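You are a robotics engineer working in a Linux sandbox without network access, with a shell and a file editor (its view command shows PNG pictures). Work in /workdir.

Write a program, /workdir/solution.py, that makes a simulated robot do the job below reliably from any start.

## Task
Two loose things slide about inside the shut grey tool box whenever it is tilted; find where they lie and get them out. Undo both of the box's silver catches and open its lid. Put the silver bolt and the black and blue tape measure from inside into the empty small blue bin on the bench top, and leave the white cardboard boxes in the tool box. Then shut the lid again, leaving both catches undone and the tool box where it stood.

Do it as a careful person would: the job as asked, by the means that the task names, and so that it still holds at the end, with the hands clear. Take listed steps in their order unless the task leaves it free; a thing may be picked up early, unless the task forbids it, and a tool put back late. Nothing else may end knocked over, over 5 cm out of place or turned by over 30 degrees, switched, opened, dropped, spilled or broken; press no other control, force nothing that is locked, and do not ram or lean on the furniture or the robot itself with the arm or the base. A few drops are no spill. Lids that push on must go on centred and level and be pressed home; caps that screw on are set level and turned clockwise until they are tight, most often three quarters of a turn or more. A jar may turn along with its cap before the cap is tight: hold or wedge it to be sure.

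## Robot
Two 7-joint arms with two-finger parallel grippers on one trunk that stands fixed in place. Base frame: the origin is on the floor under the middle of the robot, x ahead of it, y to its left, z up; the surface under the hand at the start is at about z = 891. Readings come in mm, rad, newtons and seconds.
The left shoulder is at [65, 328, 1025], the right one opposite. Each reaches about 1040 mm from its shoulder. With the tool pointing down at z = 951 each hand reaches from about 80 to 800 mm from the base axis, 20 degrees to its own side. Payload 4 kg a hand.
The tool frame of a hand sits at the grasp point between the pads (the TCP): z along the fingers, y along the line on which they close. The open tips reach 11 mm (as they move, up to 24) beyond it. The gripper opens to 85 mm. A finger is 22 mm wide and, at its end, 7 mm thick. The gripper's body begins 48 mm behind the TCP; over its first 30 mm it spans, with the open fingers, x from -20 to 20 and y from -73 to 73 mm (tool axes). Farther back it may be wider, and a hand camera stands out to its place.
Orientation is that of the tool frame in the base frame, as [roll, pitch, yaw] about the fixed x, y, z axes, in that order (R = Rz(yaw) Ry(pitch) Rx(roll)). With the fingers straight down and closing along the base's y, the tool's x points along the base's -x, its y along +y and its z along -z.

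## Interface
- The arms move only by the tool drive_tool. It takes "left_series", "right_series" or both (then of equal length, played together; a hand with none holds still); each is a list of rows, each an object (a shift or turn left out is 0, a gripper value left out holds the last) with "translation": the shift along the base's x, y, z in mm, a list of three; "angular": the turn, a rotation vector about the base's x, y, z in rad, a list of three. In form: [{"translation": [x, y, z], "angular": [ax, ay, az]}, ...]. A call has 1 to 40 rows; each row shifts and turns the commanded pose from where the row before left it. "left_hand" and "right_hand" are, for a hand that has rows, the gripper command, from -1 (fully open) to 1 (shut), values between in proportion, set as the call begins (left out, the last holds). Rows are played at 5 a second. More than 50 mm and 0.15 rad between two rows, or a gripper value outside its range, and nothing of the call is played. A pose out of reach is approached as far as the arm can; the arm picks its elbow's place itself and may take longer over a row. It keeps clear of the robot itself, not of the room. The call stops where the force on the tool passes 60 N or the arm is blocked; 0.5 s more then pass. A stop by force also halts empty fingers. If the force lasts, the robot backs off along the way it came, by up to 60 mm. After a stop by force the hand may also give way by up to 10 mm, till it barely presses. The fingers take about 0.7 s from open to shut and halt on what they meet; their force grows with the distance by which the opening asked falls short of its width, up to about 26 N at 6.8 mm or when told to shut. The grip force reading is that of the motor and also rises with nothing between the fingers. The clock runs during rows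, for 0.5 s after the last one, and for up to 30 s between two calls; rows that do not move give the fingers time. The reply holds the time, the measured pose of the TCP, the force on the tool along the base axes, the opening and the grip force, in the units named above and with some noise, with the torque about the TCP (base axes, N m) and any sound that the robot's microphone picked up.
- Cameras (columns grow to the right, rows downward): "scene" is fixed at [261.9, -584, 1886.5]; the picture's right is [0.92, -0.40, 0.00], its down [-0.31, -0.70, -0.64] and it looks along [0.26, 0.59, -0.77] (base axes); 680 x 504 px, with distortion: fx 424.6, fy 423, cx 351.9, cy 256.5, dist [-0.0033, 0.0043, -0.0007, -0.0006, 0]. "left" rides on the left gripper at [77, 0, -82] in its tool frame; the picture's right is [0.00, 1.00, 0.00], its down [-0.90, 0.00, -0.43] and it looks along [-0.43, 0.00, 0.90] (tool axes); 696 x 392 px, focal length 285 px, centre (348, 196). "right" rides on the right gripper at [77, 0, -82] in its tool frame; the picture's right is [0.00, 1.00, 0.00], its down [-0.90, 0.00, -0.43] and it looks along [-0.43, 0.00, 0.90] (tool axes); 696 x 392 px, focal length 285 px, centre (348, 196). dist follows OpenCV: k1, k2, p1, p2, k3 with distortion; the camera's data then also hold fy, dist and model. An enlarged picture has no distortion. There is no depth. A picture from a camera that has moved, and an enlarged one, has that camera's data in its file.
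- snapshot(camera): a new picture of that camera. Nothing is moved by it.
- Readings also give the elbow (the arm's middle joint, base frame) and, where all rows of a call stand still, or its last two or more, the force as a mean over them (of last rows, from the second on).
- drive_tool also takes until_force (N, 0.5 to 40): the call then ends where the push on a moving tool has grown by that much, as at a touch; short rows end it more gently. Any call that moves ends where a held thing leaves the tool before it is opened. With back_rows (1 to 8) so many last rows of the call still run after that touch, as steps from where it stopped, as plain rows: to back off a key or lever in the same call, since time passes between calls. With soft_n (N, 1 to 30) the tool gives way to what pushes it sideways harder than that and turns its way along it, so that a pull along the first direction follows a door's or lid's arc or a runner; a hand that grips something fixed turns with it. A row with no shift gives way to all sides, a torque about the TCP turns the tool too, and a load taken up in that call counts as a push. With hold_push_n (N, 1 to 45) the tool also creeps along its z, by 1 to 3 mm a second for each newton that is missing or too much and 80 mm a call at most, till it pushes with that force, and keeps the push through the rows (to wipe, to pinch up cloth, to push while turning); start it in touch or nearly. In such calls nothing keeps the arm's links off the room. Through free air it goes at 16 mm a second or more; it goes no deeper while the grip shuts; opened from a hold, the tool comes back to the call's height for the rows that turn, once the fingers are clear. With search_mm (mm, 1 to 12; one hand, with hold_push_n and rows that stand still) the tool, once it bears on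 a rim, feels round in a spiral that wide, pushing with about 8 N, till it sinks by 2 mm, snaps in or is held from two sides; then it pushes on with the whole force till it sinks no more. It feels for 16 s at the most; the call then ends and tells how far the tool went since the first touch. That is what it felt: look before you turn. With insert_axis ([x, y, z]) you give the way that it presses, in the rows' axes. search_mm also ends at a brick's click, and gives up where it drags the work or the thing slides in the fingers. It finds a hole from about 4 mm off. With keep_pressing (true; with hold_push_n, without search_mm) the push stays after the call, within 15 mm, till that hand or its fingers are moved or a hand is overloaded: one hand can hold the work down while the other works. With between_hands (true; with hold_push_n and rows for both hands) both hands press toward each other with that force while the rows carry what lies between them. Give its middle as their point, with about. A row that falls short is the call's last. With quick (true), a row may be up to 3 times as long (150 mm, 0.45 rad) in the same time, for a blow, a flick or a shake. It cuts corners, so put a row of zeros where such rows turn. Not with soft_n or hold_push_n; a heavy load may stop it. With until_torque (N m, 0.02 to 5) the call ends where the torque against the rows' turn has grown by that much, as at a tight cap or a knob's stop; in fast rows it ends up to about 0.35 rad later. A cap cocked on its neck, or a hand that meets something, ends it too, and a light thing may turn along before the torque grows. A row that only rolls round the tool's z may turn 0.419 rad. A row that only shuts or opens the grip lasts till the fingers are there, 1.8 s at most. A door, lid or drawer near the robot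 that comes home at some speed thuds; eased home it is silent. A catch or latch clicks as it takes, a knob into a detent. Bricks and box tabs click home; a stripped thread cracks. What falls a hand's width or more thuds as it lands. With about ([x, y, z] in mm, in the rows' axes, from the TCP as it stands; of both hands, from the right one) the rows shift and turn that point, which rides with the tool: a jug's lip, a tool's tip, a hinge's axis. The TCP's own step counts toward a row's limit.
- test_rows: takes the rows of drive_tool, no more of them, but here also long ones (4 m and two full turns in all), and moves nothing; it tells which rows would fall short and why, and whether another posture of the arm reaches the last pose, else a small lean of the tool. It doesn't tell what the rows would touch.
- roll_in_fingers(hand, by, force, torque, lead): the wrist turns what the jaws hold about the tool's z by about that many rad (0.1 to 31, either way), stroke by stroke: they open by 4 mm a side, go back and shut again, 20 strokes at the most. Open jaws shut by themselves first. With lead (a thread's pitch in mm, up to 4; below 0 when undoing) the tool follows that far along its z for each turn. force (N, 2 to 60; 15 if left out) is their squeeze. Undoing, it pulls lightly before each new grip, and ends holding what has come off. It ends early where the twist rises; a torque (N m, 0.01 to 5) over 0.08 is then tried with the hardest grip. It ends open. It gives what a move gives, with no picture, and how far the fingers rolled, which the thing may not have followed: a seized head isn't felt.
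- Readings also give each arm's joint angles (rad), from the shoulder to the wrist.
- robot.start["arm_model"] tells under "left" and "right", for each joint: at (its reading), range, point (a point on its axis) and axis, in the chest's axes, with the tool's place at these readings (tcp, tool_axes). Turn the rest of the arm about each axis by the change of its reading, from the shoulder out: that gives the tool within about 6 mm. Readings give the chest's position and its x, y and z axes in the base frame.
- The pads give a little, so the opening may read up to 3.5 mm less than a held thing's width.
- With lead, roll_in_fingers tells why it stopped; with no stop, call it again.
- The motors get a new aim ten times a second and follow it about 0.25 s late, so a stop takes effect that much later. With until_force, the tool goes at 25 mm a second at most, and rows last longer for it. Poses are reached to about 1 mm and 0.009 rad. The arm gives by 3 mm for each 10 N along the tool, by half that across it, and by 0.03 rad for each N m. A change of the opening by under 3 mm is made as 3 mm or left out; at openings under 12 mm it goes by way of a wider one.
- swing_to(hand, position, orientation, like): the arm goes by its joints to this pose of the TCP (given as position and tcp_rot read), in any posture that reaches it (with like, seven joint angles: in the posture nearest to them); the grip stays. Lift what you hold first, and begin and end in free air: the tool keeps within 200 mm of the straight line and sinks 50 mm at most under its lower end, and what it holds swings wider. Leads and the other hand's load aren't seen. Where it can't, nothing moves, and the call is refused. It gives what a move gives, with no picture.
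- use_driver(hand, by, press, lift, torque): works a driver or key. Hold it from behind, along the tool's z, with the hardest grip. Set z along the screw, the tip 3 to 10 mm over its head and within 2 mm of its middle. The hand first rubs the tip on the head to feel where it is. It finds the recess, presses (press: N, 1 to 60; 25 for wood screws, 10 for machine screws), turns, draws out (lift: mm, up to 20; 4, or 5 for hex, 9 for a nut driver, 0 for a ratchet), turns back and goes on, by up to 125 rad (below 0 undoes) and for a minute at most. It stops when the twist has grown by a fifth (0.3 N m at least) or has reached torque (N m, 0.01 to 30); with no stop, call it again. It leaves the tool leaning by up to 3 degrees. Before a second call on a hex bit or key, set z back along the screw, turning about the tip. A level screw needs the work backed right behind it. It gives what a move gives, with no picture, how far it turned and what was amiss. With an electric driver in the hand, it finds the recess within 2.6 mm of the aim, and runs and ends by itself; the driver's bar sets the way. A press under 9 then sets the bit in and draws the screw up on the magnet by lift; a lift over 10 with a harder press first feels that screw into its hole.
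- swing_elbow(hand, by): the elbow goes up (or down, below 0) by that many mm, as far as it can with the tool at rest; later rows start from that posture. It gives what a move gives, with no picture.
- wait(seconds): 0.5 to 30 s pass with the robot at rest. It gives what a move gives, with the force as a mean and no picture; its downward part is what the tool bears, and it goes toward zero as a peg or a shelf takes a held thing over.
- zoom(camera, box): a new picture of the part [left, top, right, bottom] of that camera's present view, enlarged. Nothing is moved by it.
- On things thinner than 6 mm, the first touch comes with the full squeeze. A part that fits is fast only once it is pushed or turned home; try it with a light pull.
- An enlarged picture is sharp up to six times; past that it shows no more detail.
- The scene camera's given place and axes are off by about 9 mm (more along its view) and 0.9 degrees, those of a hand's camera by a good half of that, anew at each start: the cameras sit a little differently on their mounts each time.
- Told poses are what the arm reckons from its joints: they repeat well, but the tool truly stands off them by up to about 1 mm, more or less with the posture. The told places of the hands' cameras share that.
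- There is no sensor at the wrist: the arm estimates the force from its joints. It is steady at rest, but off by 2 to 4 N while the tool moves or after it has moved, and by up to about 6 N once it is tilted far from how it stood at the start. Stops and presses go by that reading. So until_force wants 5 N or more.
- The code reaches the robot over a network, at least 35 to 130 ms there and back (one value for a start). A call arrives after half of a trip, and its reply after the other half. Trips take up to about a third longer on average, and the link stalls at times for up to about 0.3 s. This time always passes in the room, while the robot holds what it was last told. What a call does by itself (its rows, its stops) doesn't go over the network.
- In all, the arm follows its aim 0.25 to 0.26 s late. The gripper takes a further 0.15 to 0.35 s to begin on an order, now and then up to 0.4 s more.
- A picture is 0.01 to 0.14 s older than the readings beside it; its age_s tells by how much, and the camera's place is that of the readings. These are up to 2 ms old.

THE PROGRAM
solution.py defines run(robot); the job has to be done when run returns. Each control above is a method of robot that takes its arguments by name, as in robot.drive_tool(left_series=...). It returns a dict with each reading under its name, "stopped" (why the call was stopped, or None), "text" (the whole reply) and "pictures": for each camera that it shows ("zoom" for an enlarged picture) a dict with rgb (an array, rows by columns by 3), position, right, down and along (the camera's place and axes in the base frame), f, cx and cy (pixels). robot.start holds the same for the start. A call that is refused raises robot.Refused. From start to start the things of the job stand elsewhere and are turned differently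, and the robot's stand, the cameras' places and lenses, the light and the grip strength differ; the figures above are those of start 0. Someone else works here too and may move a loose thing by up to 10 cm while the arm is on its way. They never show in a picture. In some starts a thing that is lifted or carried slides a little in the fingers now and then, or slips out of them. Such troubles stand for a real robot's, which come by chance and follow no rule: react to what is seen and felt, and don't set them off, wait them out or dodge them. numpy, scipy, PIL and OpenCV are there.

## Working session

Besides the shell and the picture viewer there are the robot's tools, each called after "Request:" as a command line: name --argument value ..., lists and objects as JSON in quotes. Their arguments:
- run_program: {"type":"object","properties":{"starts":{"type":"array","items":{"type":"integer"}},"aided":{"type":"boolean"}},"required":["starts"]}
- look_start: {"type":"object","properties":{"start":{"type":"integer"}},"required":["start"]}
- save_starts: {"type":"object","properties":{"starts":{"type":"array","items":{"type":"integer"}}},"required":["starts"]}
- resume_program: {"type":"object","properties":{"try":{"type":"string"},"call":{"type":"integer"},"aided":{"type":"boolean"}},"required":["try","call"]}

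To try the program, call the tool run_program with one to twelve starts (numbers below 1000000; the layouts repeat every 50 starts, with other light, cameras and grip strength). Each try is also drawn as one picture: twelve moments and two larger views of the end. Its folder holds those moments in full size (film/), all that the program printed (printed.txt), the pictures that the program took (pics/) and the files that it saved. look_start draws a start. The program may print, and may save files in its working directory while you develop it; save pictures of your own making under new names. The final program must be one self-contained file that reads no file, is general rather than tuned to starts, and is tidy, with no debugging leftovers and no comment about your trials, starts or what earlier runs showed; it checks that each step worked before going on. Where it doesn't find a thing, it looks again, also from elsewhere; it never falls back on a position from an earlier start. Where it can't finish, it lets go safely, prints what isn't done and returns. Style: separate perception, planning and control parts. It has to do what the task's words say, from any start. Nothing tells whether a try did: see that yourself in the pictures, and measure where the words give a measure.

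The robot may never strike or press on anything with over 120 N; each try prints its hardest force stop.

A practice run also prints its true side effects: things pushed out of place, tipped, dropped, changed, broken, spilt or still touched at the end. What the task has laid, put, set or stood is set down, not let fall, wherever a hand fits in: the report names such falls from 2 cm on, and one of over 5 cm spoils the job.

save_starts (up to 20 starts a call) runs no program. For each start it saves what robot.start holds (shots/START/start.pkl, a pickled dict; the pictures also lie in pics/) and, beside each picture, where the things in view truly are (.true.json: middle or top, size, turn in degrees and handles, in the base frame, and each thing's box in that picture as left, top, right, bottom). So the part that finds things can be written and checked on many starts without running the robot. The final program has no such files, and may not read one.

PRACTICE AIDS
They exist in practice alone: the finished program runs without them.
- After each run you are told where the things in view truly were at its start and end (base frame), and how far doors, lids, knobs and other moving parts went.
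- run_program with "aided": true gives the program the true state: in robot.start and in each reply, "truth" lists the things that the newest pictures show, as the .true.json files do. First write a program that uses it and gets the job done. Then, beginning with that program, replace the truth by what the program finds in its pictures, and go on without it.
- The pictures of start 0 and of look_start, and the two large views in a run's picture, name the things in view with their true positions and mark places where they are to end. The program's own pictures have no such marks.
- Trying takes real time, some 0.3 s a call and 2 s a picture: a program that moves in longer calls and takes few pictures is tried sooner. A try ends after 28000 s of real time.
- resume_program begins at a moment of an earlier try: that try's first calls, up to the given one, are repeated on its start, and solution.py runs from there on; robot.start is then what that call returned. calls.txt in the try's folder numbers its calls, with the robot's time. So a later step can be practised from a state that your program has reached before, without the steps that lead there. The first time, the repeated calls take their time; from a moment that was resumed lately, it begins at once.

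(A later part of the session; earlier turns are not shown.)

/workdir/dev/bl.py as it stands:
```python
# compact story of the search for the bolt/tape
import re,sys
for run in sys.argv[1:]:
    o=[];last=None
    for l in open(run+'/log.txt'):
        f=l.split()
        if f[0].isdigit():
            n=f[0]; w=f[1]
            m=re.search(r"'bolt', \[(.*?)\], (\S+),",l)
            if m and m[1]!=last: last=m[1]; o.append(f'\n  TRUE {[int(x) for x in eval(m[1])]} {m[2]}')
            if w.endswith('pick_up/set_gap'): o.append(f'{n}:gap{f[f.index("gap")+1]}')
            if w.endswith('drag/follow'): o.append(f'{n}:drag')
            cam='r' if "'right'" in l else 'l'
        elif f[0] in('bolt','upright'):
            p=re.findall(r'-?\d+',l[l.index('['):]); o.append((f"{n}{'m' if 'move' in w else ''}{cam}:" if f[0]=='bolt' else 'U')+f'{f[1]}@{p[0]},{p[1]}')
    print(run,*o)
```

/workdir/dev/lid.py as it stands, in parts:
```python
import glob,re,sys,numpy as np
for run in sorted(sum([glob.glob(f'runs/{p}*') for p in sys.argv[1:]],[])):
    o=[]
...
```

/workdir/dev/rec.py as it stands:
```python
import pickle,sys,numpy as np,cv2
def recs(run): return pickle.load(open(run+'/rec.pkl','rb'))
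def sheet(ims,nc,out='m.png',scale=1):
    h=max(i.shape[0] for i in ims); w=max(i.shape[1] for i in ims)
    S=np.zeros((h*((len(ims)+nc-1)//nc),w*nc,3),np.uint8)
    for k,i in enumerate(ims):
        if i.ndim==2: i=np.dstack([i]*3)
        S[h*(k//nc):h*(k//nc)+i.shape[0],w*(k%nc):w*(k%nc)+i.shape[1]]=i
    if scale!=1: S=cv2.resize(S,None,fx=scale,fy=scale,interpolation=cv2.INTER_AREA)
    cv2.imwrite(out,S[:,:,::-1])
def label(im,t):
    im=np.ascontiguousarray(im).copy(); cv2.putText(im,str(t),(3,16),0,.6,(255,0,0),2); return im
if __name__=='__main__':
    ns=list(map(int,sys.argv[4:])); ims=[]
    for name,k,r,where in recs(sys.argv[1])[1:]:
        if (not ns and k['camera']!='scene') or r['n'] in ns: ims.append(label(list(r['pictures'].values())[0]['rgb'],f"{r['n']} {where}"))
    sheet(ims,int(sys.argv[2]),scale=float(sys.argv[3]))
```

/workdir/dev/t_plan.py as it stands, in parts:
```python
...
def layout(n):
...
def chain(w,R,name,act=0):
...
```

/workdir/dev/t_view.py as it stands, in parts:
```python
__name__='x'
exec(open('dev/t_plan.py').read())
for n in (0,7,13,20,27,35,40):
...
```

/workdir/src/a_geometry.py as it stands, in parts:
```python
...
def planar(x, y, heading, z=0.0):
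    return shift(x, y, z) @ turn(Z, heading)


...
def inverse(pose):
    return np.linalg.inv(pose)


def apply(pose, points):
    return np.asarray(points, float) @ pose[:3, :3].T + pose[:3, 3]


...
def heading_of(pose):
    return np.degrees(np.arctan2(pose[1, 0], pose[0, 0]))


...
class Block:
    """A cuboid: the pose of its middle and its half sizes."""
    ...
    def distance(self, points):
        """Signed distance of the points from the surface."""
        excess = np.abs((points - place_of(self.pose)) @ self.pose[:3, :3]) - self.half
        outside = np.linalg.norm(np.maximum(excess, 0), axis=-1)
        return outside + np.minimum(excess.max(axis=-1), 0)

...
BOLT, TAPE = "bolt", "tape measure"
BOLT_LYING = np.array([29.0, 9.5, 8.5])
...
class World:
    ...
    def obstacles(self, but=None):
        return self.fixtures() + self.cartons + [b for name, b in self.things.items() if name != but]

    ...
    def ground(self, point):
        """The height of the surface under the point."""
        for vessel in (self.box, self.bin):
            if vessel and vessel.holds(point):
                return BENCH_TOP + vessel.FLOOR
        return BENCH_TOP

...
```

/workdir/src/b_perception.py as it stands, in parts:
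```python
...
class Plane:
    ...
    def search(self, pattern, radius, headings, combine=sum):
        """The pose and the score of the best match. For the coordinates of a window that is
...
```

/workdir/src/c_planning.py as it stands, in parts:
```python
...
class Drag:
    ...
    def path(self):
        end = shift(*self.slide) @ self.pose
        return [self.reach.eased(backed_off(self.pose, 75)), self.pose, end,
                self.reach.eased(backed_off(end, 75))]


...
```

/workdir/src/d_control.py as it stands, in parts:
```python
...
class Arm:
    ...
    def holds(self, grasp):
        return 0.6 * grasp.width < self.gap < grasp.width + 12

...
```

Request:
run_program --starts '[635,636,640,677,650,651,653,655,658,661,664,670]' --aided true

```text
start 635: the program ran to its end; ended at 933 s after 483 calls; force stops 0; side effects: none; picture: runs/029_start635/film.png
truly, at the start (base frame, mm): left tool box catch middle [484.0, 360.0, 1009.0], turned to 0.0 degrees (shut 0.0, open 80.0); right tool box catch middle [484.0, 140.0, 1009.0], turned to 0.0 degrees (shut 0.0, open 80.0); tool box lid middle [598.0, 250.0, 1057.0], turned to -0.0 degrees (shut 0.0, open 105.0); small storage bin middle [425.0, -242.0, 966.0], turned 171.0 degrees
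truly, at the end (base frame, mm): left tool box catch middle [469.0, 360.0, 979.0], turned to 80.0 degrees (shut 0.0, open 80.0); right tool box catch middle [469.0, 140.0, 979.0], turned to 80.0 degrees (shut 0.0, open 80.0); tool box lid middle [776.0, 250.0, 1110.0], turned to 105.0 degrees (shut 0.0, open 105.0); bolt middle [486.0, 212.0, 919.0], turned 115.0 degrees; small storage bin middle [425.0, -242.0, 966.0], turned 171.0 degrees; tape measure middle [432.0, -198.0, 928.0], turned -79.0 degrees
truly, parts that move: left tool box catch turns from 0 (shut) to 80 (open) degrees: 0 at the start, 0 to 80 on the way, 80 at the end; right tool box catch turns from 0 (shut) to 80 (open) degrees: 0 at the start, 0 to 80 on the way, 80 at the end; tool box lid turns from 0 (shut) to 105 (open) degrees: -0 at the start, -0 to 105 on the way, 105 at the end
While trying to put the bolt into the bin: the bolt slipped out of the fingers.
While trying to put the bolt into the bin: the pictures do not show the bolt.
While trying to put the bolt into the bin: the pictures do not show the bolt.
While trying to put the tape measure into the bin: the tape measure slipped out of the fingers.
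While trying to put the bolt into the bin: the pictures do not show the bolt.
While trying to put the bolt into the bin: the pictures do not show the bolt.
Stopped: the pictures do not show the bolt. Not done: put the bolt into the bin; shut the lid; see that the left catch is still undone; see that the right catch is still undone.

start 636: the program ran to its end; ended at 557 s after 258 calls; force stops 0; side effects: none; picture: runs/029_start636/film.png
truly, at the start (base frame, mm): left tool box catch middle [484.0, 360.0, 1009.0], turned to 0.0 degrees (shut 0.0, open 80.0); right tool box catch middle [484.0, 140.0, 1009.0], turned to 0.0 degrees (shut 0.0, open 80.0); tool box lid middle [598.0, 250.0, 1057.0], turned to -0.0 degrees (shut 0.0, open 105.0); small storage bin middle [427.0, -126.0, 966.0], turned -8.0 degrees
truly, at the end (base frame, mm): left tool box catch middle [470.0, 361.0, 979.0], turned to 80.0 degrees (shut 0.0, open 80.0); right tool box catch middle [470.0, 141.0, 979.0], turned to 80.0 degrees (shut 0.0, open 80.0); tool box lid middle [598.0, 251.0, 1057.0], turned to -0.0 degrees (shut 0.0, open 105.0); bolt middle [420.0, -184.0, 901.0], turned 88.0 degrees; small storage bin middle [427.0, -126.0, 966.0], turned -8.0 degrees; tape measure middle [433.0, -53.0, 911.0], turned -75.0 degrees
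truly, parts that move: left tool box catch turns from 0 (shut) to 80 (open) degrees: 0 at the start, 0 to 80 on the way, 80 at the end; right tool box catch turns from 0 (shut) to 80 (open) degrees: 0 at the start, 0 to 80 on the way, 80 at the end; tool box lid turns from 0 (shut) to 105 (open) degrees: -0 at the start, -0 to 105 on the way, -0 at the end
While trying to put the bolt into the bin: the bolt slipped out of the fingers.
While trying to put the tape measure into the bin: the tape measure slipped out of the fingers.
All steps are done. The tool box stands 1 mm and 0 degrees from where it stood.

start 640: the program ran to its end; ended at 418 s after 217 calls; force stops 0; side effects: none; picture: runs/029_start640/film.png
truly, at the start (base frame, mm): left tool box catch middle [484.0, 260.0, 1009.0], turned to 0.0 degrees (shut 0.0, open 80.0); right tool box catch middle [484.0, 40.0, 1009.0], turned to 0.0 degrees (shut 0.0, open 80.0); tool box lid middle [598.0, 150.0, 1057.0], turned to -0.0 degrees (shut 0.0, open 105.0); small storage bin middle [431.0, -249.0, 966.0], turned -176.0 degrees; tool box middle [603.0, 150.0, 954.0], turned -90.0 degrees
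truly, at the end (base frame, mm): left tool box catch middle [469.0, 260.0, 979.0], turned to 80.0 degrees (shut 0.0, open 80.0); right tool box catch middle [469.0, 40.0, 979.0], turned to 80.0 degrees (shut 0.0, open 80.0); tool box lid middle [598.0, 150.0, 1057.0], turned to -0.0 degrees (shut 0.0, open 105.0); bolt middle [432.0, -292.0, 901.0], turned 98.0 degrees; small storage bin middle [431.0, -249.0, 966.0], turned -176.0 degrees; tape measure middle [428.0, -206.0, 928.0], turned 113.0 degrees
truly, parts that move: left tool box catch turns from 0 (shut) to 80 (open) degrees: 0 at the start, 0 to 80 on the way, 80 at the end; right tool box catch turns from 0 (shut) to 80 (open) degrees: 0 at the start, 0 to 80 on the way, 80 at the end; tool box lid turns from 0 (shut) to 105 (open) degrees: -0 at the start, -0 to 105 on the way, -0 at the end
While trying to put the bolt into the bin: the bolt slipped out of the fingers.
While trying to put the tape measure into the bin: the tape measure slipped out of the fingers.
While trying to put the tape measure into the bin: the tape measure slipped out of the fingers.
All steps are done. The tool box stands 2 mm and 0 degrees from where it stood.

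start 677: the program ran to its end; ended at 941 s after 514 calls; force stops 0; side effects: stray bolt on the floor; picture: runs/029_start677/film.png
truly, at the start (base frame, mm): left tool box catch middle [123.0, 632.0, 1009.0], turned to 0.0 degrees (shut 0.0, open 80.0); right tool box catch middle [279.0, 477.0, 1009.0], turned to 0.0 degrees (shut 0.0, open 80.0); tool box lid middle [281.0, 635.0, 1057.0], turned to -0.0 degrees (shut 0.0, open 105.0); small storage bin middle [530.0, 126.0, 966.0], turned 37.0 degrees; tool box middle [285.0, 639.0, 954.0], turned -45.0 degrees
truly, at the end (base frame, mm): left tool box catch middle [113.0, 622.0, 979.0], turned to 80.0 degrees (shut 0.0, open 80.0); right tool box catch middle [268.0, 466.0, 979.0], turned to 80.0 degrees (shut 0.0, open 80.0); tool box lid middle [407.0, 761.0, 1110.0], turned to 105.0 degrees (shut 0.0, open 105.0); bolt middle [246.0, 125.0, 7.0], turned 165.0 degrees; small storage bin middle [530.0, 126.0, 966.0], turned 37.0 degrees; tape measure middle [503.0, 171.0, 928.0], turned 126.0 degrees
truly, parts that move: left tool box catch turns from 0 (shut) to 80 (open) degrees: 0 at the start, 0 to 80 on the way, 80 at the end; right tool box catch turns from 0 (shut) to 80 (open) degrees: 0 at the start, 0 to 80 on the way, 80 at the end; tool box lid turns from 0 (shut) to 105 (open) degrees: -0 at the start, -0 to 105 on the way, 105 at the end
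While trying to put the bolt into the bin: the bolt slipped out of the fingers.
While trying to put the bolt into the bin: the pictures do not show the bolt.
While trying to put the bolt into the bin: the pictures do not show the bolt.
While trying to put the tape measure into the bin: the tape measure slipped out of the fingers.
While trying to put the bolt into the bin: the pictures do not show the bolt.
While trying to put the bolt into the bin: the pictures do not show the bolt.
Stopped: the pictures do not show the bolt. Not done: put the bolt into the bin; shut the lid; see that the left catch is still undone; see that the right catch is still undone.

start 650: the program ran to its end; ended at 588 s after 255 calls; force stops 0; side effects: none; picture: runs/029_start650/film.png
truly, at the start (base frame, mm): left tool box catch middle [534.0, 260.0, 1009.0], turned to 0.0 degrees (shut 0.0, open 80.0); right tool box catch middle [534.0, 40.0, 1009.0], turned to 0.0 degrees (shut 0.0, open 80.0); tool box lid middle [648.0, 150.0, 1057.0], turned to -0.0 degrees (shut 0.0, open 105.0); small storage bin middle [479.0, -338.0, 966.0], turned 177.0 degrees; tool box middle [653.0, 150.0, 954.0], turned -90.0 degrees
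truly, at the end (base frame, mm): left tool box catch middle [516.0, 258.0, 979.0], turned to 80.0 degrees (shut 0.0, open 80.0); right tool box catch middle [518.0, 38.0, 979.0], turned to 80.0 degrees (shut 0.0, open 80.0); tool box lid middle [645.0, 149.0, 1057.0], turned to -0.0 degrees (shut 0.0, open 105.0); bolt middle [474.0, -379.0, 904.0], turned -91.0 degrees; small storage bin middle [479.0, -338.0, 966.0], turned 177.0 degrees; tape measure middle [483.0, -289.0, 911.0], turned 107.0 degrees
truly, parts that move: left tool box catch turns from 0 (shut) to 80 (open) degrees: 0 at the start, 0 to 80 on the way, 80 at the end; right tool box catch turns from 0 (shut) to 80 (open) degrees: 0 at the start, 0 to 80 on the way, 80 at the end; tool box lid turns from 0 (shut) to 105 (open) degrees: -0 at the start, -0 to 105 on the way, -0 at the end
While trying to put the bolt into the bin: the bolt slipped out of the fingers.
While trying to put the tape measure into the bin: the tape measure slipped out of the fingers.
All steps are done. The tool box stands 5 mm and 0 degrees from where it stood.

start 651: the program ran to its end; ended at 432 s after 208 calls; force stops 0; side effects: none; picture: runs/029_start651/film.png
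truly, at the start (base frame, mm): left tool box catch middle [534.0, 310.0, 1009.0], turned to 0.0 degrees (shut 0.0, open 80.0); right tool box catch middle [534.0, 90.0, 1009.0], turned to 0.0 degrees (shut 0.0, open 80.0); tool box lid middle [648.0, 200.0, 1057.0], turned to -0.0 degrees (shut 0.0, open 105.0); small storage bin middle [470.0, -388.0, 966.0], turned 10.0 degrees; tool box middle [653.0, 200.0, 954.0], turned -90.0 degrees
truly, at the end (base frame, mm): left tool box catch middle [518.0, 309.0, 979.0], turned to 80.0 degrees (shut 0.0, open 80.0); right tool box catch middle [519.0, 89.0, 979.0], turned to 80.0 degrees (shut 0.0, open 80.0); tool box lid middle [647.0, 200.0, 1057.0], turned to -0.0 degrees (shut 0.0, open 105.0); bolt middle [477.0, -433.0, 904.0], turned -61.0 degrees; small storage bin middle [470.0, -388.0, 966.0], turned 10.0 degrees; tape measure middle [463.0, -350.0, 928.0], turned -60.0 degrees
truly, parts that move: left tool box catch turns from 0 (shut) to 80 (open) degrees: 0 at the start, 0 to 80 on the way, 80 at the end; right tool box catch turns from 0 (shut) to 80 (open) degrees: 0 at the start, 0 to 80 on the way, 80 at the end; tool box lid turns from 0 (shut) to 105 (open) degrees: -0 at the start, -0 to 105 on the way, -0 at the end
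While trying to put the bolt into the bin: the bolt slipped out of the fingers.
While trying to put the tape measure into the bin: the tape measure slipped out of the fingers.
All steps are done. The tool box stands 1 mm and 0 degrees from where it stood.

start 653: the program ran to its end; ended at 597 s after 295 calls; force stops 0; side effects: none; picture: runs/029_start653/film.png
truly, at the start (base frame, mm): left tool box catch middle [434.0, 310.0, 1009.0], turned to 0.0 degrees (shut 0.0, open 80.0); right tool box catch middle [434.0, 90.0, 1009.0], turned to 0.0 degrees (shut 0.0, open 80.0); tool box lid middle [548.0, 200.0, 1057.0], turned to -0.0 degrees (shut 0.0, open 105.0); small storage bin middle [331.0, -326.0, 966.0], turned -3.0 degrees; tool box middle [553.0, 200.0, 954.0], turned -90.0 degrees
truly, at the end (base frame, mm): left tool box catch middle [419.0, 311.0, 979.0], turned to 80.0 degrees (shut 0.0, open 80.0); right tool box catch middle [419.0, 91.0, 979.0], turned to 80.0 degrees (shut 0.0, open 80.0); tool box lid middle [547.0, 200.0, 1057.0], turned to -0.0 degrees (shut 0.0, open 105.0); small storage bin middle [331.0, -326.0, 966.0], turned -3.0 degrees; tape measure middle [335.0, -276.0, 911.0], turned 107.0 degrees
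truly, parts that move: left tool box catch turns from 0 (shut) to 80 (open) degrees: 0 at the start, 0 to 80 on the way, 80 at the end; right tool box catch turns from 0 (shut) to 80 (open) degrees: 0 at the start, 0 to 80 on the way, 80 at the end; tool box lid turns from 0 (shut) to 105 (open) degrees: -0 at the start, -0 to 105 on the way, -0 at the end
While trying to put the bolt into the bin: the bolt slipped out of the fingers.
While trying to put the bolt into the bin: the bolt is not where it was.
While trying to put the bolt into the bin: the bolt is not where it was.
While trying to put the tape measure into the bin: the tape measure slipped out of the fingers.
While trying to put the tape measure into the bin: the tape measure is not where it was.
While trying to put the tape measure into the bin: the hand met something on its way to the tape measure.
While trying to put the tape measure into the bin: the left hand did not get to where it was sent.
All steps are done. The tool box stands 1 mm and 0 degrees from where it stood.

start 655: the program ran to its end; ended at 392 s after 194 calls; force stops 0; side effects: none; picture: runs/029_start655/film.png
truly, at the start (base frame, mm): left tool box catch middle [484.0, 360.0, 1009.0], turned to 0.0 degrees (shut 0.0, open 80.0); right tool box catch middle [484.0, 140.0, 1009.0], turned to 0.0 degrees (shut 0.0, open 80.0); tool box lid middle [598.0, 250.0, 1057.0], turned to -0.0 degrees (shut 0.0, open 105.0); small storage bin middle [379.0, -175.0, 966.0], turned 0.0 degrees
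truly, at the end (base frame, mm): left tool box catch middle [469.0, 360.0, 979.0], turned to 80.0 degrees (shut 0.0, open 80.0); right tool box catch middle [469.0, 140.0, 979.0], turned to 80.0 degrees (shut 0.0, open 80.0); tool box lid middle [597.0, 250.0, 1057.0], turned to -0.0 degrees (shut 0.0, open 105.0); small storage bin middle [379.0, -175.0, 966.0], turned 0.0 degrees; tape measure middle [381.0, -187.0, 928.0], turned 111.0 degrees
truly, parts that move: left tool box catch turns from 0 (shut) to 80 (open) degrees: 0 at the start, 0 to 80 on the way, 80 at the end; right tool box catch turns from 0 (shut) to 80 (open) degrees: 0 at the start, 0 to 80 on the way, 80 at the end; tool box lid turns from 0 (shut) to 105 (open) degrees: -0 at the start, -0 to 105 on the way, -0 at the end
While trying to put the bolt into the bin: the bolt slipped out of the fingers.
While trying to put the tape measure into the bin: the tape measure slipped out of the fingers.
All steps are done. The tool box stands 2 mm and 0 degrees from where it stood.

start 658: the program ran to its end; ended at 445 s after 208 calls; force stops 0; side effects: none; picture: runs/029_start658/film.png
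truly, at the start (base frame, mm): left tool box catch middle [484.0, 260.0, 1009.0], turned to 0.0 degrees (shut 0.0, open 80.0); right tool box catch middle [484.0, 40.0, 1009.0], turned to 0.0 degrees (shut 0.0, open 80.0); tool box lid middle [598.0, 150.0, 1057.0], turned to -0.0 degrees (shut 0.0, open 105.0); small storage bin middle [434.0, -463.0, 966.0], turned 6.0 degrees; tool box middle [603.0, 150.0, 954.0], turned -90.0 degrees
truly, at the end (base frame, mm): left tool box catch middle [469.0, 261.0, 979.0], turned to 80.0 degrees (shut 0.0, open 80.0); right tool box catch middle [468.0, 41.0, 979.0], turned to 80.0 degrees (shut 0.0, open 80.0); tool box lid middle [597.0, 151.0, 1057.0], turned to -0.0 degrees (shut 0.0, open 105.0); bolt middle [432.0, -417.0, 901.0], turned -81.0 degrees; small storage bin middle [434.0, -463.0, 966.0], turned 6.0 degrees; tape measure middle [443.0, -508.0, 928.0], turned -104.0 degrees
truly, parts that move: left tool box catch turns from 0 (shut) to 80 (open) degrees: 0 at the start, 0 to 80 on the way, 80 at the end; right tool box catch turns from 0 (shut) to 80 (open) degrees: 0 at the start, 0 to 80 on the way, 80 at the end; tool box lid turns from 0 (shut) to 105 (open) degrees: -0 at the start, -0 to 105 on the way, -0 at the end
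While trying to put the bolt into the bin: the bolt slipped out of the fingers.
While trying to put the tape measure into the bin: the tape measure slipped out of the fingers.
All steps are done. The tool box stands 1 mm and 0 degrees from where it stood.

start 661: the program ran to its end; ended at 938 s after 512 calls; force stops 0; side effects: none; picture: runs/029_start661/film.png
truly, at the start (base frame, mm): left tool box catch middle [484.0, 360.0, 1009.0], turned to 0.0 degrees (shut 0.0, open 80.0); right tool box catch middle [484.0, 140.0, 1009.0], turned to 0.0 degrees (shut 0.0, open 80.0); tool box lid middle [598.0, 250.0, 1057.0], turned to -0.0 degrees (shut 0.0, open 105.0); small storage bin middle [406.0, -334.0, 966.0], turned -22.0 degrees
truly, at the end (base frame, mm): left tool box catch middle [469.0, 360.0, 979.0], turned to 80.0 degrees (shut 0.0, open 80.0); right tool box catch middle [469.0, 140.0, 979.0], turned to 80.0 degrees (shut 0.0, open 80.0); tool box lid middle [776.0, 250.0, 1110.0], turned to 105.0 degrees (shut 0.0, open 105.0); bolt middle [489.0, 127.0, 899.0], turned 88.0 degrees; small storage bin middle [406.0, -334.0, 966.0], turned -22.0 degrees; tape measure middle [413.0, -320.0, 928.0], turned 67.0 degrees
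truly, parts that move: left tool box catch turns from 0 (shut) to 80 (open) degrees: 0 at the start, 0 to 80 on the way, 80 at the end; right tool box catch turns from 0 (shut) to 80 (open) degrees: 0 at the start, 0 to 80 on the way, 80 at the end; tool box lid turns from 0 (shut) to 105 (open) degrees: -0 at the start, -0 to 105 on the way, 105 at the end
While trying to put the bolt into the bin: the bolt slipped out of the fingers.
While trying to put the bolt into the bin: the pictures do not show the bolt.
While trying to put the bolt into the bin: the pictures do not show the bolt.
While trying to put the tape measure into the bin: the tape measure slipped out of the fingers.
While trying to put the bolt into the bin: the pictures do not show the bolt.
While trying to put the bolt into the bin: the pictures do not show the bolt.
Stopped: the pictures do not show the bolt. Not done: put the bolt into the bin; shut the lid; see that the left catch is still undone; see that the right catch is still undone.

start 664: the program ran to its end; ended at 934 s after 486 calls; force stops 0; side effects: stray bolt on the floor; picture: runs/029_start664/film.png
truly, at the start (base frame, mm): left tool box catch middle [484.0, 360.0, 1009.0], turned to 0.0 degrees (shut 0.0, open 80.0); right tool box catch middle [484.0, 140.0, 1009.0], turned to 0.0 degrees (shut 0.0, open 80.0); tool box lid middle [598.0, 250.0, 1057.0], turned to -0.0 degrees (shut 0.0, open 105.0); small storage bin middle [425.0, -266.0, 966.0], turned 176.0 degrees
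truly, at the end (base frame, mm): left tool box catch middle [469.0, 360.0, 979.0], turned to 80.0 degrees (shut 0.0, open 80.0); right tool box catch middle [469.0, 140.0, 979.0], turned to 80.0 degrees (shut 0.0, open 80.0); tool box lid middle [775.0, 250.0, 1110.0], turned to 105.0 degrees (shut 0.0, open 105.0); small storage bin middle [426.0, -271.0, 966.0], turned 175.0 degrees; tape measure middle [433.0, -227.0, 928.0], turned 105.0 degrees
truly, parts that move: left tool box catch turns from 0 (shut) to 80 (open) degrees: 0 at the start, 0 to 80 on the way, 80 at the end; right tool box catch turns from 0 (shut) to 80 (open) degrees: 0 at the start, 0 to 80 on the way, 80 at the end; tool box lid turns from 0 (shut) to 105 (open) degrees: -0 at the start, -0 to 105 on the way, 105 at the end
While trying to put the bolt into the bin: the bolt slipped out of the fingers.
While trying to put the bolt into the bin: the pictures do not show the bolt.
While trying to put the bolt into the bin: the pictures do not show the bolt.
While trying to put the tape measure into the bin: the tape measure slipped out of the fingers.
While trying to put the bolt into the bin: the pictures do not show the bolt.
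While trying to put the bolt into the bin: the pictures do not show the bolt.
Stopped: the pictures do not show the bolt. Not done: put the bolt into the bin; shut the lid; see that the left catch is still undone; see that the right catch is still undone.

start 670: the program ran to its end; ended at 1155 s after 586 calls; force stops 0; side effects: none; picture: runs/029_start670/film.png
truly, at the start (base frame, mm): left tool box catch middle [477.0, 208.0, 1009.0], turned to 0.0 degrees (shut 0.0, open 80.0); right tool box catch middle [632.0, 52.0, 1009.0], turned to 0.0 degrees (shut 0.0, open 80.0); tool box lid middle [635.0, 210.0, 1057.0], turned to -0.0 degrees (shut 0.0, open 105.0); small storage bin middle [789.0, -242.0, 966.0], turned -128.0 degrees; tool box middle [639.0, 215.0, 954.0], turned -45.0 degrees
truly, at the end (base frame, mm): left tool box catch middle [466.0, 197.0, 979.0], turned to 80.0 degrees (shut 0.0, open 80.0); right tool box catch middle [622.0, 42.0, 979.0], turned to 80.0 degrees (shut 0.0, open 80.0); tool box lid middle [761.0, 336.0, 1110.0], turned to 105.0 degrees (shut 0.0, open 105.0); bolt middle [432.0, 7.0, 896.0], turned -122.0 degrees; small storage bin middle [789.0, -242.0, 966.0], turned -128.0 degrees; tape measure middle [777.0, -232.0, 928.0], turned -37.0 degrees
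truly, parts that move: left tool box catch turns from 0 (shut) to 80 (open) degrees: 0 at the start, 0 to 80 on the way, 80 at the end; right tool box catch turns from 0 (shut) to 80 (open) degrees: 0 at the start, 0 to 80 on the way, 80 at the end; tool box lid turns from 0 (shut) to 105 (open) degrees: -0 at the start, -0 to 105 on the way, 105 at the end
While trying to put the bolt into the bin: the bolt slipped out of the fingers.
While trying to put the bolt into the bin: the pictures do not show the bolt.
While trying to put the bolt into the bin: the pictures do not show the bolt.
While trying to put the tape measure into the bin: the tape measure slipped out of the fingers.
While trying to put the bolt into the bin: the pictures do not show the bolt.
While trying to put the bolt into the bin: the pictures do not show the bolt.
Stopped: the pictures do not show the bolt. Not done: put the bolt into the bin; shut the lid; see that the left catch is still undone; see that the right catch is still undone.
```

```bash
cd /workdir && export OMP_NUM_THREADS=1 OPENBLAS_NUM_THREADS=1 && grep -l "slipped" runs/0{1,2}*/printed.txt | wc -l; grep -h -i "leav\|left the\|no longer" runs/027*/log.txt | cut -c1-330 | head -8; grep -h INJECT runs/029*/log.txt | head -3; grep -h "'bolt'" runs/029_start670/log.txt | head -2 | cut -c1-300
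```

```text
56
116 carry_out/move/set_down/hover/travel/follow r t 253.5 [471.0, -177.5, 1144.5] F [-1.9, -0.1, 1.2] gap 0.0 30.8 q [0.59, -0.07, -0.08, 1.85, 0.6, 0.93, -1.05] ['heard: thud', 'stopped in row 19 (right hand): the held thing left the tool; the commanded pose is now the measured one']
76 carry_out/move/pick_up/follow l t 137.7 [552.2, 150.3, 1040.3] F [0.3, 2.0, 0.5] gap 0.0 16.1 q [0.38, 0.52, 0.05, 1.17, -0.02, 1.44, 1.24] ['stopped in row 5 (left hand): the held thing left the tool; the commanded pose is now the measured one']
76 carry_out/move/pick_up/follow l t 146.7 [601.3, 200.0, 1024.4] F [1.2, -0.2, 1.1] gap 0.0 18.2 q [0.05, 0.65, -0.38, 1.05, 0.23, 1.48, 1.24] ['stopped in row 5 (left hand): the held thing left the tool; the commanded pose is now the measured one']
134 carry_out/move/set_down/hover/travel/follow l t 287.8 [635.1, -69.4, 1144.7] F [-0.4, 0.1, -1.6] gap 0.0 20.6 q [0.47, 0.8, -0.47, 0.44, 0.31, 1.56, 0.1] ['heard: thud', 'stopped in row 12 (left hand): the held thing left the tool; the commanded pose is now the measured one']
78 carry_out/move/set_down/hover/travel/follow l t 146.7 [410.0, -132.1, 1131.9] F [-0.3, -0.8, -0.8] gap 0.0 19.2 q [0.61, 0.57, -0.56, 0.9, 0.22, 1.52, 0.44] ['heard: thud', 'stopped in row 13 (left hand): the held thing left the tool; the commanded pose is now the measured one']
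104 carry_out/move/pick_up/follow l t 204.2 [600.4, 244.5, 1030.4] F [2.7, 0.9, -0.7] gap 0.0 30.2 q [-0.09, 0.6, -0.27, 1.11, -0.02, 1.42, 1.44] ['stopped in row 4 (left hand): the held thing left the tool; the commanded pose is now the measured one']
INJECT bolt 13 17 [ 480.  203. 1129.]
INJECT tape measure 6 17 [ 598.  296. 1091.]
INJECT bolt 5 34 [ 415.  178. 1132.]
60 carry_out/swing_lid/look/picture {'camera': 'left'} [('bolt', [672.0, 177.0, 904.0], -45.0, 0), ('small sto', [789.0, -242.0, 966.0], -128.0, 0), ('tape meas', [607.0, 241.0, 928.0], -45.0, 1)]
63 carry_out/is_open/inspect_box/look_at/look_from/look/picture {'camera': 'left'} [('bolt', [672.0, 177.0, 904.0], -45.0, 0), ('small sto', [789.0, -242.0, 966.0], -128.0, 0), ('tape meas', [607.0, 241.0, 928.0], -45.0, 1)]
```

```bash
cd /workdir && export OMP_NUM_THREADS=1 OPENBLAS_NUM_THREADS=1 && cat > dev/falls.py <<'EOF'
__name__='x'
exec(open('dev/t_plan.py').read())
import re
rows=[]
for run in sorted(sum([glob.glob(f'runs/{p}*') for p in sys.argv[1:]],[])):
    if not os.path.exists(run+'/log.txt'): continue
    L=open(run+'/log.txt').read().split('\n'); n=int(run.split('start')[1]); w=None; lastgap=0
    for i,l in enumerate(L):
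        m=re.search(r'set_gap .* gap ([\d.]+)',l)
        if m: lastgap=float(m[1])
        if l.startswith('INJECT'): name='bolt' if 'bolt' in l else 'tape'; p=list(map(float,re.findall(r'-?\d+\.',l))); kind='I'
        elif 'held thing left' in l and not any(x.startswith('INJECT') for x in L[i-3:i]): name='bolt' if lastgap<15 else 'tape'; p=eval(re.search(r'\[.*?\]',l)[0]); kind='N'
        else: continue
        w=w or layout(n%50)[0]; B=inverse(w.box.frame); q=None
        for k in L[i:]:
            m=re.search(r"'%s[ a-z]*', (\[.*?\]), (\S+), (\d+)"%name,k)
            if m: q=eval(m[1]); break
        a=apply(B,p); b=apply(B,q) if q else np.full(3,-999)
        rows.append((name,bool(w.box.holds(p)),kind,run[5:8]+':'+str(n),a.round().astype(int).tolist(),b.round().astype(int).tolist(),round(np.linalg.norm((a-b)[:2])),'bin' if q and w.bin.holds(np.array(q)) else ''))
for r in sorted(rows): print(*[str(x).replace(' ','') for x in (r[0][0],)+r[2:]])
EOF
python3 dev/falls.py 01 02
```

```text
Traceback (most recent call last):
  File "/workdir/dev/falls.py", line 18, in <module>
    a=apply(B,p); b=apply(B,q) if q else np.full(3,-999)
  File "src/a_geometry.py", line 57, in apply
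    return np.asarray(points, float) @ pose[:3, :3].T + pose[:3, 3]
           ~~~~~~~~~~~~~~~~~~~~~~~~~~^~~~~~~~~~~~~~~~
ValueError: matmul: Input operand 1 has a mismatch in its core dimension 0, with gufunc signature (n?,k),(k,m?)->(n?,m?) (size 3 is different from 5)
```

```bash
cd /workdir && export OMP_NUM_THREADS=1 OPENBLAS_NUM_THREADS=1 && sed -i "s/p=list(map(float,re.findall(r'-?\\\\d+\\\\.',l)))/p=list(map(float,re.findall(r'-?\\\\d+\\\\.',l)))[-3:]/" dev/falls.py && python3 dev/falls.py 01 02 | paste - - | column -t -s$'\t'
```

```text
bash: column: command not found
```

```bash
cd /workdir && export OMP_NUM_THREADS=1 OPENBLAS_NUM_THREADS=1 && python3 dev/falls.py 01 02 > /tmp/falls.txt; grep '^b' /tmp/falls.txt; grep '^t N' /tmp/falls.txt; grep '^t I' /tmp/falls.txt | awk '{printf "%s ", $6}'
```

```text
b I 018:207 [-95,-224,198] [-121,-235,8] 28 
b I 018:211 [-136,-289,201] [-136,-301,6] 12 
b I 021:304 [-735,-85,-891] [-53,-145,13] 685 
b I 021:305 [-750,-120,-831] [-67,-156,11] 684 
b I 021:307 [-590,-60,-891] [-87,-48,11] 503 
b I 021:329 [-710,-70,-861] [-65,-56,12] 645 
b I 022:400 [-178,-272,201] [-162,-298,5] 31 
b I 022:406 [-173,-115,199] [-149,-202,6] 90 
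b I 022:410 [-170,-465,199] [-168,-267,9] 198 
b I 022:417 [-119,-47,198] [-172,-59,5] 54 
b I 022:423 [-185,-32,199] [-185,-66,6] 34 
b I 028:632 [-189,-46,238] [-138,-127,8] 96 
b I 028:635 [-121,-50,238] [-136,-98,6] 50 
b I 028:636 [-185,-71,239] [-155,-119,6] 57 
b I 028:638 [-191,-69,240] [-203,-78,7] 15 
b I 028:640 [-188,-50,239] [-124,-67,9] 66 
b I 028:642 [-160,-352,243] [-120,-375,12] 46 bin
b I 028:677 [-186,-131,238] [-275,-105,5] 92 
b I 029:635 [-120,-47,238] [-114,-38,28] 11 
b I 029:636 [-185,-72,241] [-162,-84,6] 26 
b I 029:640 [-188,-52,239] [-193,-128,6] 76 
b I 029:651 [-184,-403,246] [-117,-362,9] 79 
b I 029:653 [-206,-322,240] [-280,-363,5] 85 
b I 029:661 [-190,-105,241] [-111,-123,8] 81 
b I 029:664 [-186,-150,240] [-999,-999,-999] 1175 
b I 029:670 [-188,-23,239] [-290,-1,5] 104 
b I 029:677 [-186,-120,241] [-999,-999,-999] 1197 
b N 014:20 [-211,-53,140] [-207,-62,9] 10 
b N 014:20 [-207,-61,164] [-147,-69,6] 61 
b N 015:89 [-174,-471,306] [-103,-447,6] 75 
b N 015:89 [-126,-426,218] [-11,-372,8] 127 
b N 022:406 [-169,-378,199] [-209,-266,7] 119 
b N 023:547 [-175,-183,239] [-174,-217,28] 34 
b N 027:626 [-190,-332,241] [-51,-315,7] 140 
b N 029:651 [-184,-403,246] [-117,-362,9] 78 
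b I 018:204 [0,-46,150] [1,-51,12] 5 
b I 018:210 [-50,-119,199] [-68,-120,10] 18 
b I 018:214 [-29,-128,201] [-52,-133,9] 24 
b I 018:215 [-35,-123,199] [-84,-137,13] 51 
b I 018:217 [1,-45,125] [3,-48,13] 4 
b I 018:218 [-38,-118,198] [-73,-149,11] 47 
b I 018:221 [0,-31,199] [-15,-40,10] 17 
b I 018:223 [0,-34,152] [6,-37,13] 7 
b I 022:411 [-93,-32,198] [-54,-28,11] 39 
b I 022:414 [0,-44,30] [-172,-479,182] 468 bin
b I 022:415 [-69,-46,198] [-69,-54,13] 8 
b I 022:418 [1,-44,151] [3,-45,13] 2 
b I 022:422 [0,-32,151] [6,-37,13] 8 
b I 028:634 [-2,-38,107] [13,-37,12] 15 
b I 028:643 [-94,-23,240] [-37,-28,11] 57 
b I 028:644 [1,-50,106] [1,-51,12] 1 
b I 028:646 [1,-38,159] [-1,-41,11] 4 
b I 028:649 [1,-46,56] [4,-46,13] 3 
b I 029:650 [-72,-22,239] [-68,-35,13] 14 
b I 029:655 [-70,-49,239] [-71,-56,13] 7 
b I 029:658 [1,-54,238] [-6,-46,10] 11 
b N 010:20 [-14,-55,202] [21,-52,10] 35 
b N 010:20 [6,-54,210] [10,-50,11] 6 
b N 010:20 [20,-47,30] [10,-50,11] 11 
b N 011:2 [-1,-45,164] [-7,-51,11] 8 
b N 016:89 [-6,-60,94] [-10,-48,12] 13 
b N 021:221 [-7,-34,198] [-8,-35,10] 2 
b N 022:400 [2,-31,121] [9,-40,12] 12 
b N 023:524 [1,-49,208] [-5,-50,11] 6 
b N 027:602 [2,-50,149] [4,-51,13] 2 
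b N 027:609 [1,-50,133] [0,-51,12] 2 
t N 015:89 [-157,-416,298] [-999,-999,-999] 1024 
t N 027:601 [-179,-378,254] [-171,-333,33] 45 
t N 027:620 [-200,-198,254] [-199,-166,33] 32 
t N 028:640 [-187,-167,249] [-208,-151,33] 26 
t N 028:640 [-143,-59,30] [9,40,37] 181 
t N 028:644 [-173,-177,49] [-179,-225,33] 49 
t N 016:89 [0,-68,101] [-1,42,37] 111 
t N 027:631 [0,44,139] [0,41,37] 4 
t N 028:677 [-4,29,155] [-5,35,37] 6 
t N 029:640 [-1,42,141] [0,42,37] 1 
77 121 14 50 121 540 312 489 372 291 4 77 28 19 47 4 3 2 44 22 36 0 36 49 101 70 2 57 1 10 3 7 0 53 26 1 6 9 570 4 547 645 4 6 4 503 4 50 14 
```

```bash
cd /workdir && export OMP_NUM_THREADS=1 OPENBLAS_NUM_THREADS=1 && cat > dev/t_strip.py <<'EOF'
__name__='x'
exec(open('dev/t_plan.py').read())
__name__='__main__'
def trial(seed):
    rng=np.random.default_rng(seed); n=int(rng.integers(50)); w,R=layout(n); name=BOLT; half=BOLT_LYING
    while True:
        x,y,h=(rng.normal(-67,14),rng.uniform(-165,-60),rng.normal(90,25)) if seed%2 else (rng.uniform(-150,-112),rng.uniform(-200,-20),rng.uniform(0,180))
        p=apply(w.box.frame,(x,y,0))
        blk=Block(planar(*p[:2],heading_of(w.box.frame)+h,w.ground(p)+half[2]),half)
        pts=apply(blk.pose,np.array(list(itertools.product((-1,-.5,0,.5,1),(-.6,0,.6),(-1,0,1))))*half)
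        if min(b.distance(pts).min() for b in w.obstacles(but=name))>0 and len({bool(w.box.holds(q)) for q in pts})==1: break
    w.things[name]=blk; t=time.time(); out,ok,_=chain(w,R,name)
    return seed%2,round(y),round(x),round(h),'ok' if ok and 'drag' not in str(out) else 'drag' if ok else 'FAIL'
from multiprocessing import Pool
cv2.setNumThreads(1)
with Pool(2) as p: res=p.map(trial,range(int(sys.argv[1])),4)
for z in (1,0): print(*['%d,%d,%d:%s'%r[1:] for r in sorted(res) if r[0]==z])
EOF
timeout 570 python3 dev/t_strip.py 90
```

```text
-164,-65,75:drag -163,-58,67:FAIL -158,-73,106:drag -153,-45,90:FAIL -152,-63,103:drag -152,-56,63:FAIL -151,-64,32:drag -151,-63,68:drag -150,-55,57:FAIL -147,-69,129:drag -142,-67,33:drag -139,-75,50:ok -138,-76,121:drag -137,-56,97:drag -136,-53,75:FAIL -130,-78,67:ok -129,-56,67:drag -126,-64,157:ok -122,-64,150:ok -120,-73,40:ok -116,-83,67:ok -116,-66,41:ok -111,-86,101:drag -111,-67,81:ok -110,-66,86:ok -106,-62,58:ok -102,-64,106:ok -102,-61,87:ok -102,-48,77:ok -99,-73,100:ok -95,-62,64:ok -95,-61,101:ok -94,-63,66:ok -88,-71,97:drag -85,-76,111:ok -85,-60,88:ok -84,-63,68:ok -77,-61,123:ok -74,-62,65:ok -70,-75,91:drag -69,-67,105:ok -69,-56,103:ok -68,-77,77:drag -67,-56,108:ok -62,-68,70:ok
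-193,-149,107:ok -193,-140,3:ok -190,-149,178:ok -188,-141,128:ok -188,-130,57:ok -187,-124,112:drag -186,-130,104:ok -184,-142,118:ok -183,-134,63:ok -183,-134,107:ok -178,-132,94:ok -163,-138,11:ok -159,-137,121:ok -158,-150,21:ok -151,-147,112:ok -144,-147,101:ok -141,-148,158:ok -134,-137,67:ok -132,-128,58:ok -130,-117,79:drag -127,-140,174:ok -108,-127,125:ok -105,-145,167:ok -97,-136,68:drag -97,-135,91:ok -89,-143,67:ok -84,-141,12:ok -78,-130,120:ok -74,-136,155:ok -70,-141,114:ok -68,-141,117:ok -67,-138,163:ok -65,-144,170:ok -59,-150,42:ok -53,-139,17:ok -51,-142,27:ok -45,-133,126:ok -44,-143,180:ok -43,-143,98:ok -39,-135,73:ok -34,-124,86:ok -33,-124,92:ok -31,-134,40:ok -26,-129,72:ok -23,-149,130:ok
```

```bash
cd /workdir && export OMP_NUM_THREADS=1 OPENBLAS_NUM_THREADS=1 && python3 dev/bl.py runs/029_start661 runs/029_start670 runs/029_start635 | cut -c1-330; python3 dev/bl.py runs/029_start653 runs/029_start636 runs/029_start650 | cut -c1-600
```

```text
runs/029_start661 
  TRUE [600, 200, 904] -90.0 63l:0.86@601,204 67ml:1.2@600,204 68:gap42.5 73ml:1.19@600,203 75:gap9.7 
  TRUE [489, 127, 899] 88.0 88l:0.2@398,253 92l:0.46@490,133 96l:0.21@490,122 100l:0.34@484,158 104l:0.28@566,151 108l:0.48@600,173 112l:0.2@620,32 116l:0.44@563,408 U0.32@550,375 119l:0.51@690,91 U0.16@655,67 123l:0.36@529,436 U0.12@536,436 127l:0.2@566,-31 U0.08@592,-214 131l:0.28@503,550 U0.13@479,400 135l:0.4@669,436 U0.14@6
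runs/029_start670 
  TRUE [672, 177, 904] -45.0 64l:0.97@669,181 69ml:1.33@669,181 70:gap42.0 75ml:1.22@670,180 77:gap9.5 
  TRUE [432, 7, 896] -122.0 93r:0.48@439,17 97r:0.51@437,11 101r:0.17@573,64 105r:0.18@403,210 109r:0.36@798,181 113r:0.19@593,53 117r:0.18@691,15 121r:0.41@688,157 U0.22@581,233 125r:0.29@454,291 U0.15@583,231 129r:0.48@247,260 U0.13@249,247 136l:0.4@694,167 U0.15@742,195 140l:0.42@473,463 U0.17@598,316 147r:0.21@736,-104 U0.2@
runs/029_start635 
  TRUE [600, 200, 904] -90.0 63l:0.97@600,204 67ml:1.18@600,205 68:gap41.9 72ml:0.85@600,221 74:gap9.5 
  TRUE [486, 212, 919] 115.0 85l:0.43@595,173 89l:0.24@566,143 93l:0.29@474,182 97l:0.41@509,88 101l:0.45@601,172 105l:0.36@562,409 109l:0.2@369,169 113l:0.28@531,436 U0.12@551,438 116l:0.54@658,87 U0.18@657,65 120l:0.21@389,-81 U0.11@400,-61 124l:0.18@561,-154 U0.11@579,-84 128l:0.3@468,544 U0.13@478,376 132l:0.38@638,371 U0.16
runs/029_start653 
  TRUE [550, 150, 904] -90.0 64l:0.9@551,154 68ml:1.18@551,154 69:gap42.5 73ml:1.04@551,161 75:gap9.6 
  TRUE [270, -163, 896] -168.0 88l:0.64@278,-161 92l:0.68@280,-160 99mr:0.56@278,-160 107r:0.54@277,-160 111r:0.6@284,-159 115mr:0.59@285,-159 122r:0.63@277,-160 126mr:0.71@283,-159 127:gap78.4 131mr:0.66@288,-165 133:gap20.1 
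  TRUE [315, -401, 1067] -121.0 
  TRUE [315, -403, 900] -121.0 147r:0.98@313,-402 151r:1.38@315,-399 162:gap63.9 168:gap31.9 184:drag 185:drag 186:drag 194:gap85.2 210:gap85.2 216:gap85.2 230:gap85.2 236:gap70.4 254:gap83.1 260:gap67.6
runs/029_start636 
  TRUE [600, 200, 904] -90.0 63l:0.71@601,204 70l:1.23@600,204 74l:1.07@600,203 79ml:1.11@600,204 80:gap42.4 84ml:0.95@600,204 86:gap9.7 
  TRUE [438, 166, 897] -119.0 99l:1.17@436,168 103l:0.91@438,171 107ml:0.98@435,168 108:gap54.0 112ml:0.89@440,172 114:gap10.1 
  TRUE [420, -183, 1069] 88.0 
  TRUE [420, -184, 901] 88.0 129l:1.45@422,-183 137:gap64.4 143:gap31.9 172:drag 173:drag 174:drag 194:drag 195:drag 196:drag 215:gap85.1 221:gap70.5
runs/029_start650 
  TRUE [650, 100, 904] -90.0 63l:0.9@652,102 68ml:1.21@650,104 69:gap42.3 73ml:1.11@650,103 75:gap9.5 
  TRUE [582, 115, 904] -90.0 82l:0.72@582,119 89l:1.2@583,116 93l:1.22@583,113 98ml:1.2@582,122 99:gap78.1 104ml:1.13@582,121 106:gap17.1 
  TRUE [480, -384, 1067] -89.0 
  TRUE [474, -379, 904] -91.0 123r:1.21@476,-379 137:gap64.4 143:gap31.9 165:gap85.1 171:gap71.7 193:drag 194:drag 195:drag 211:gap85.1 217:gap68.0
```

```bash
cd /workdir && export OMP_NUM_THREADS=1 OPENBLAS_NUM_THREADS=1 && cat > dev/recs.py <<'EOF'
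# recs.py ncols scale run:start:n,n ...
import sys; sys.path.insert(0,'dev')
from rec import *
ims=[]
for key in sys.argv[3:]:
    r,s,ns=key.split(':'); ns=list(map(int,ns.split(',')))
    ims+=[label(list(q['pictures'].values())[0]['rgb'],f"{s}:{q['n']}") for name,k,q,where in recs(f'runs/{r}_start{s}')[1:] if q['n'] in ns]
sheet(ims,int(sys.argv[1]),scale=float(sys.argv[2]))
EOF
python3 dev/recs.py 2 0.9 029:661:92,96 029:670:93,97 029:653:99 029:635:85
```

```text
(no output)
```

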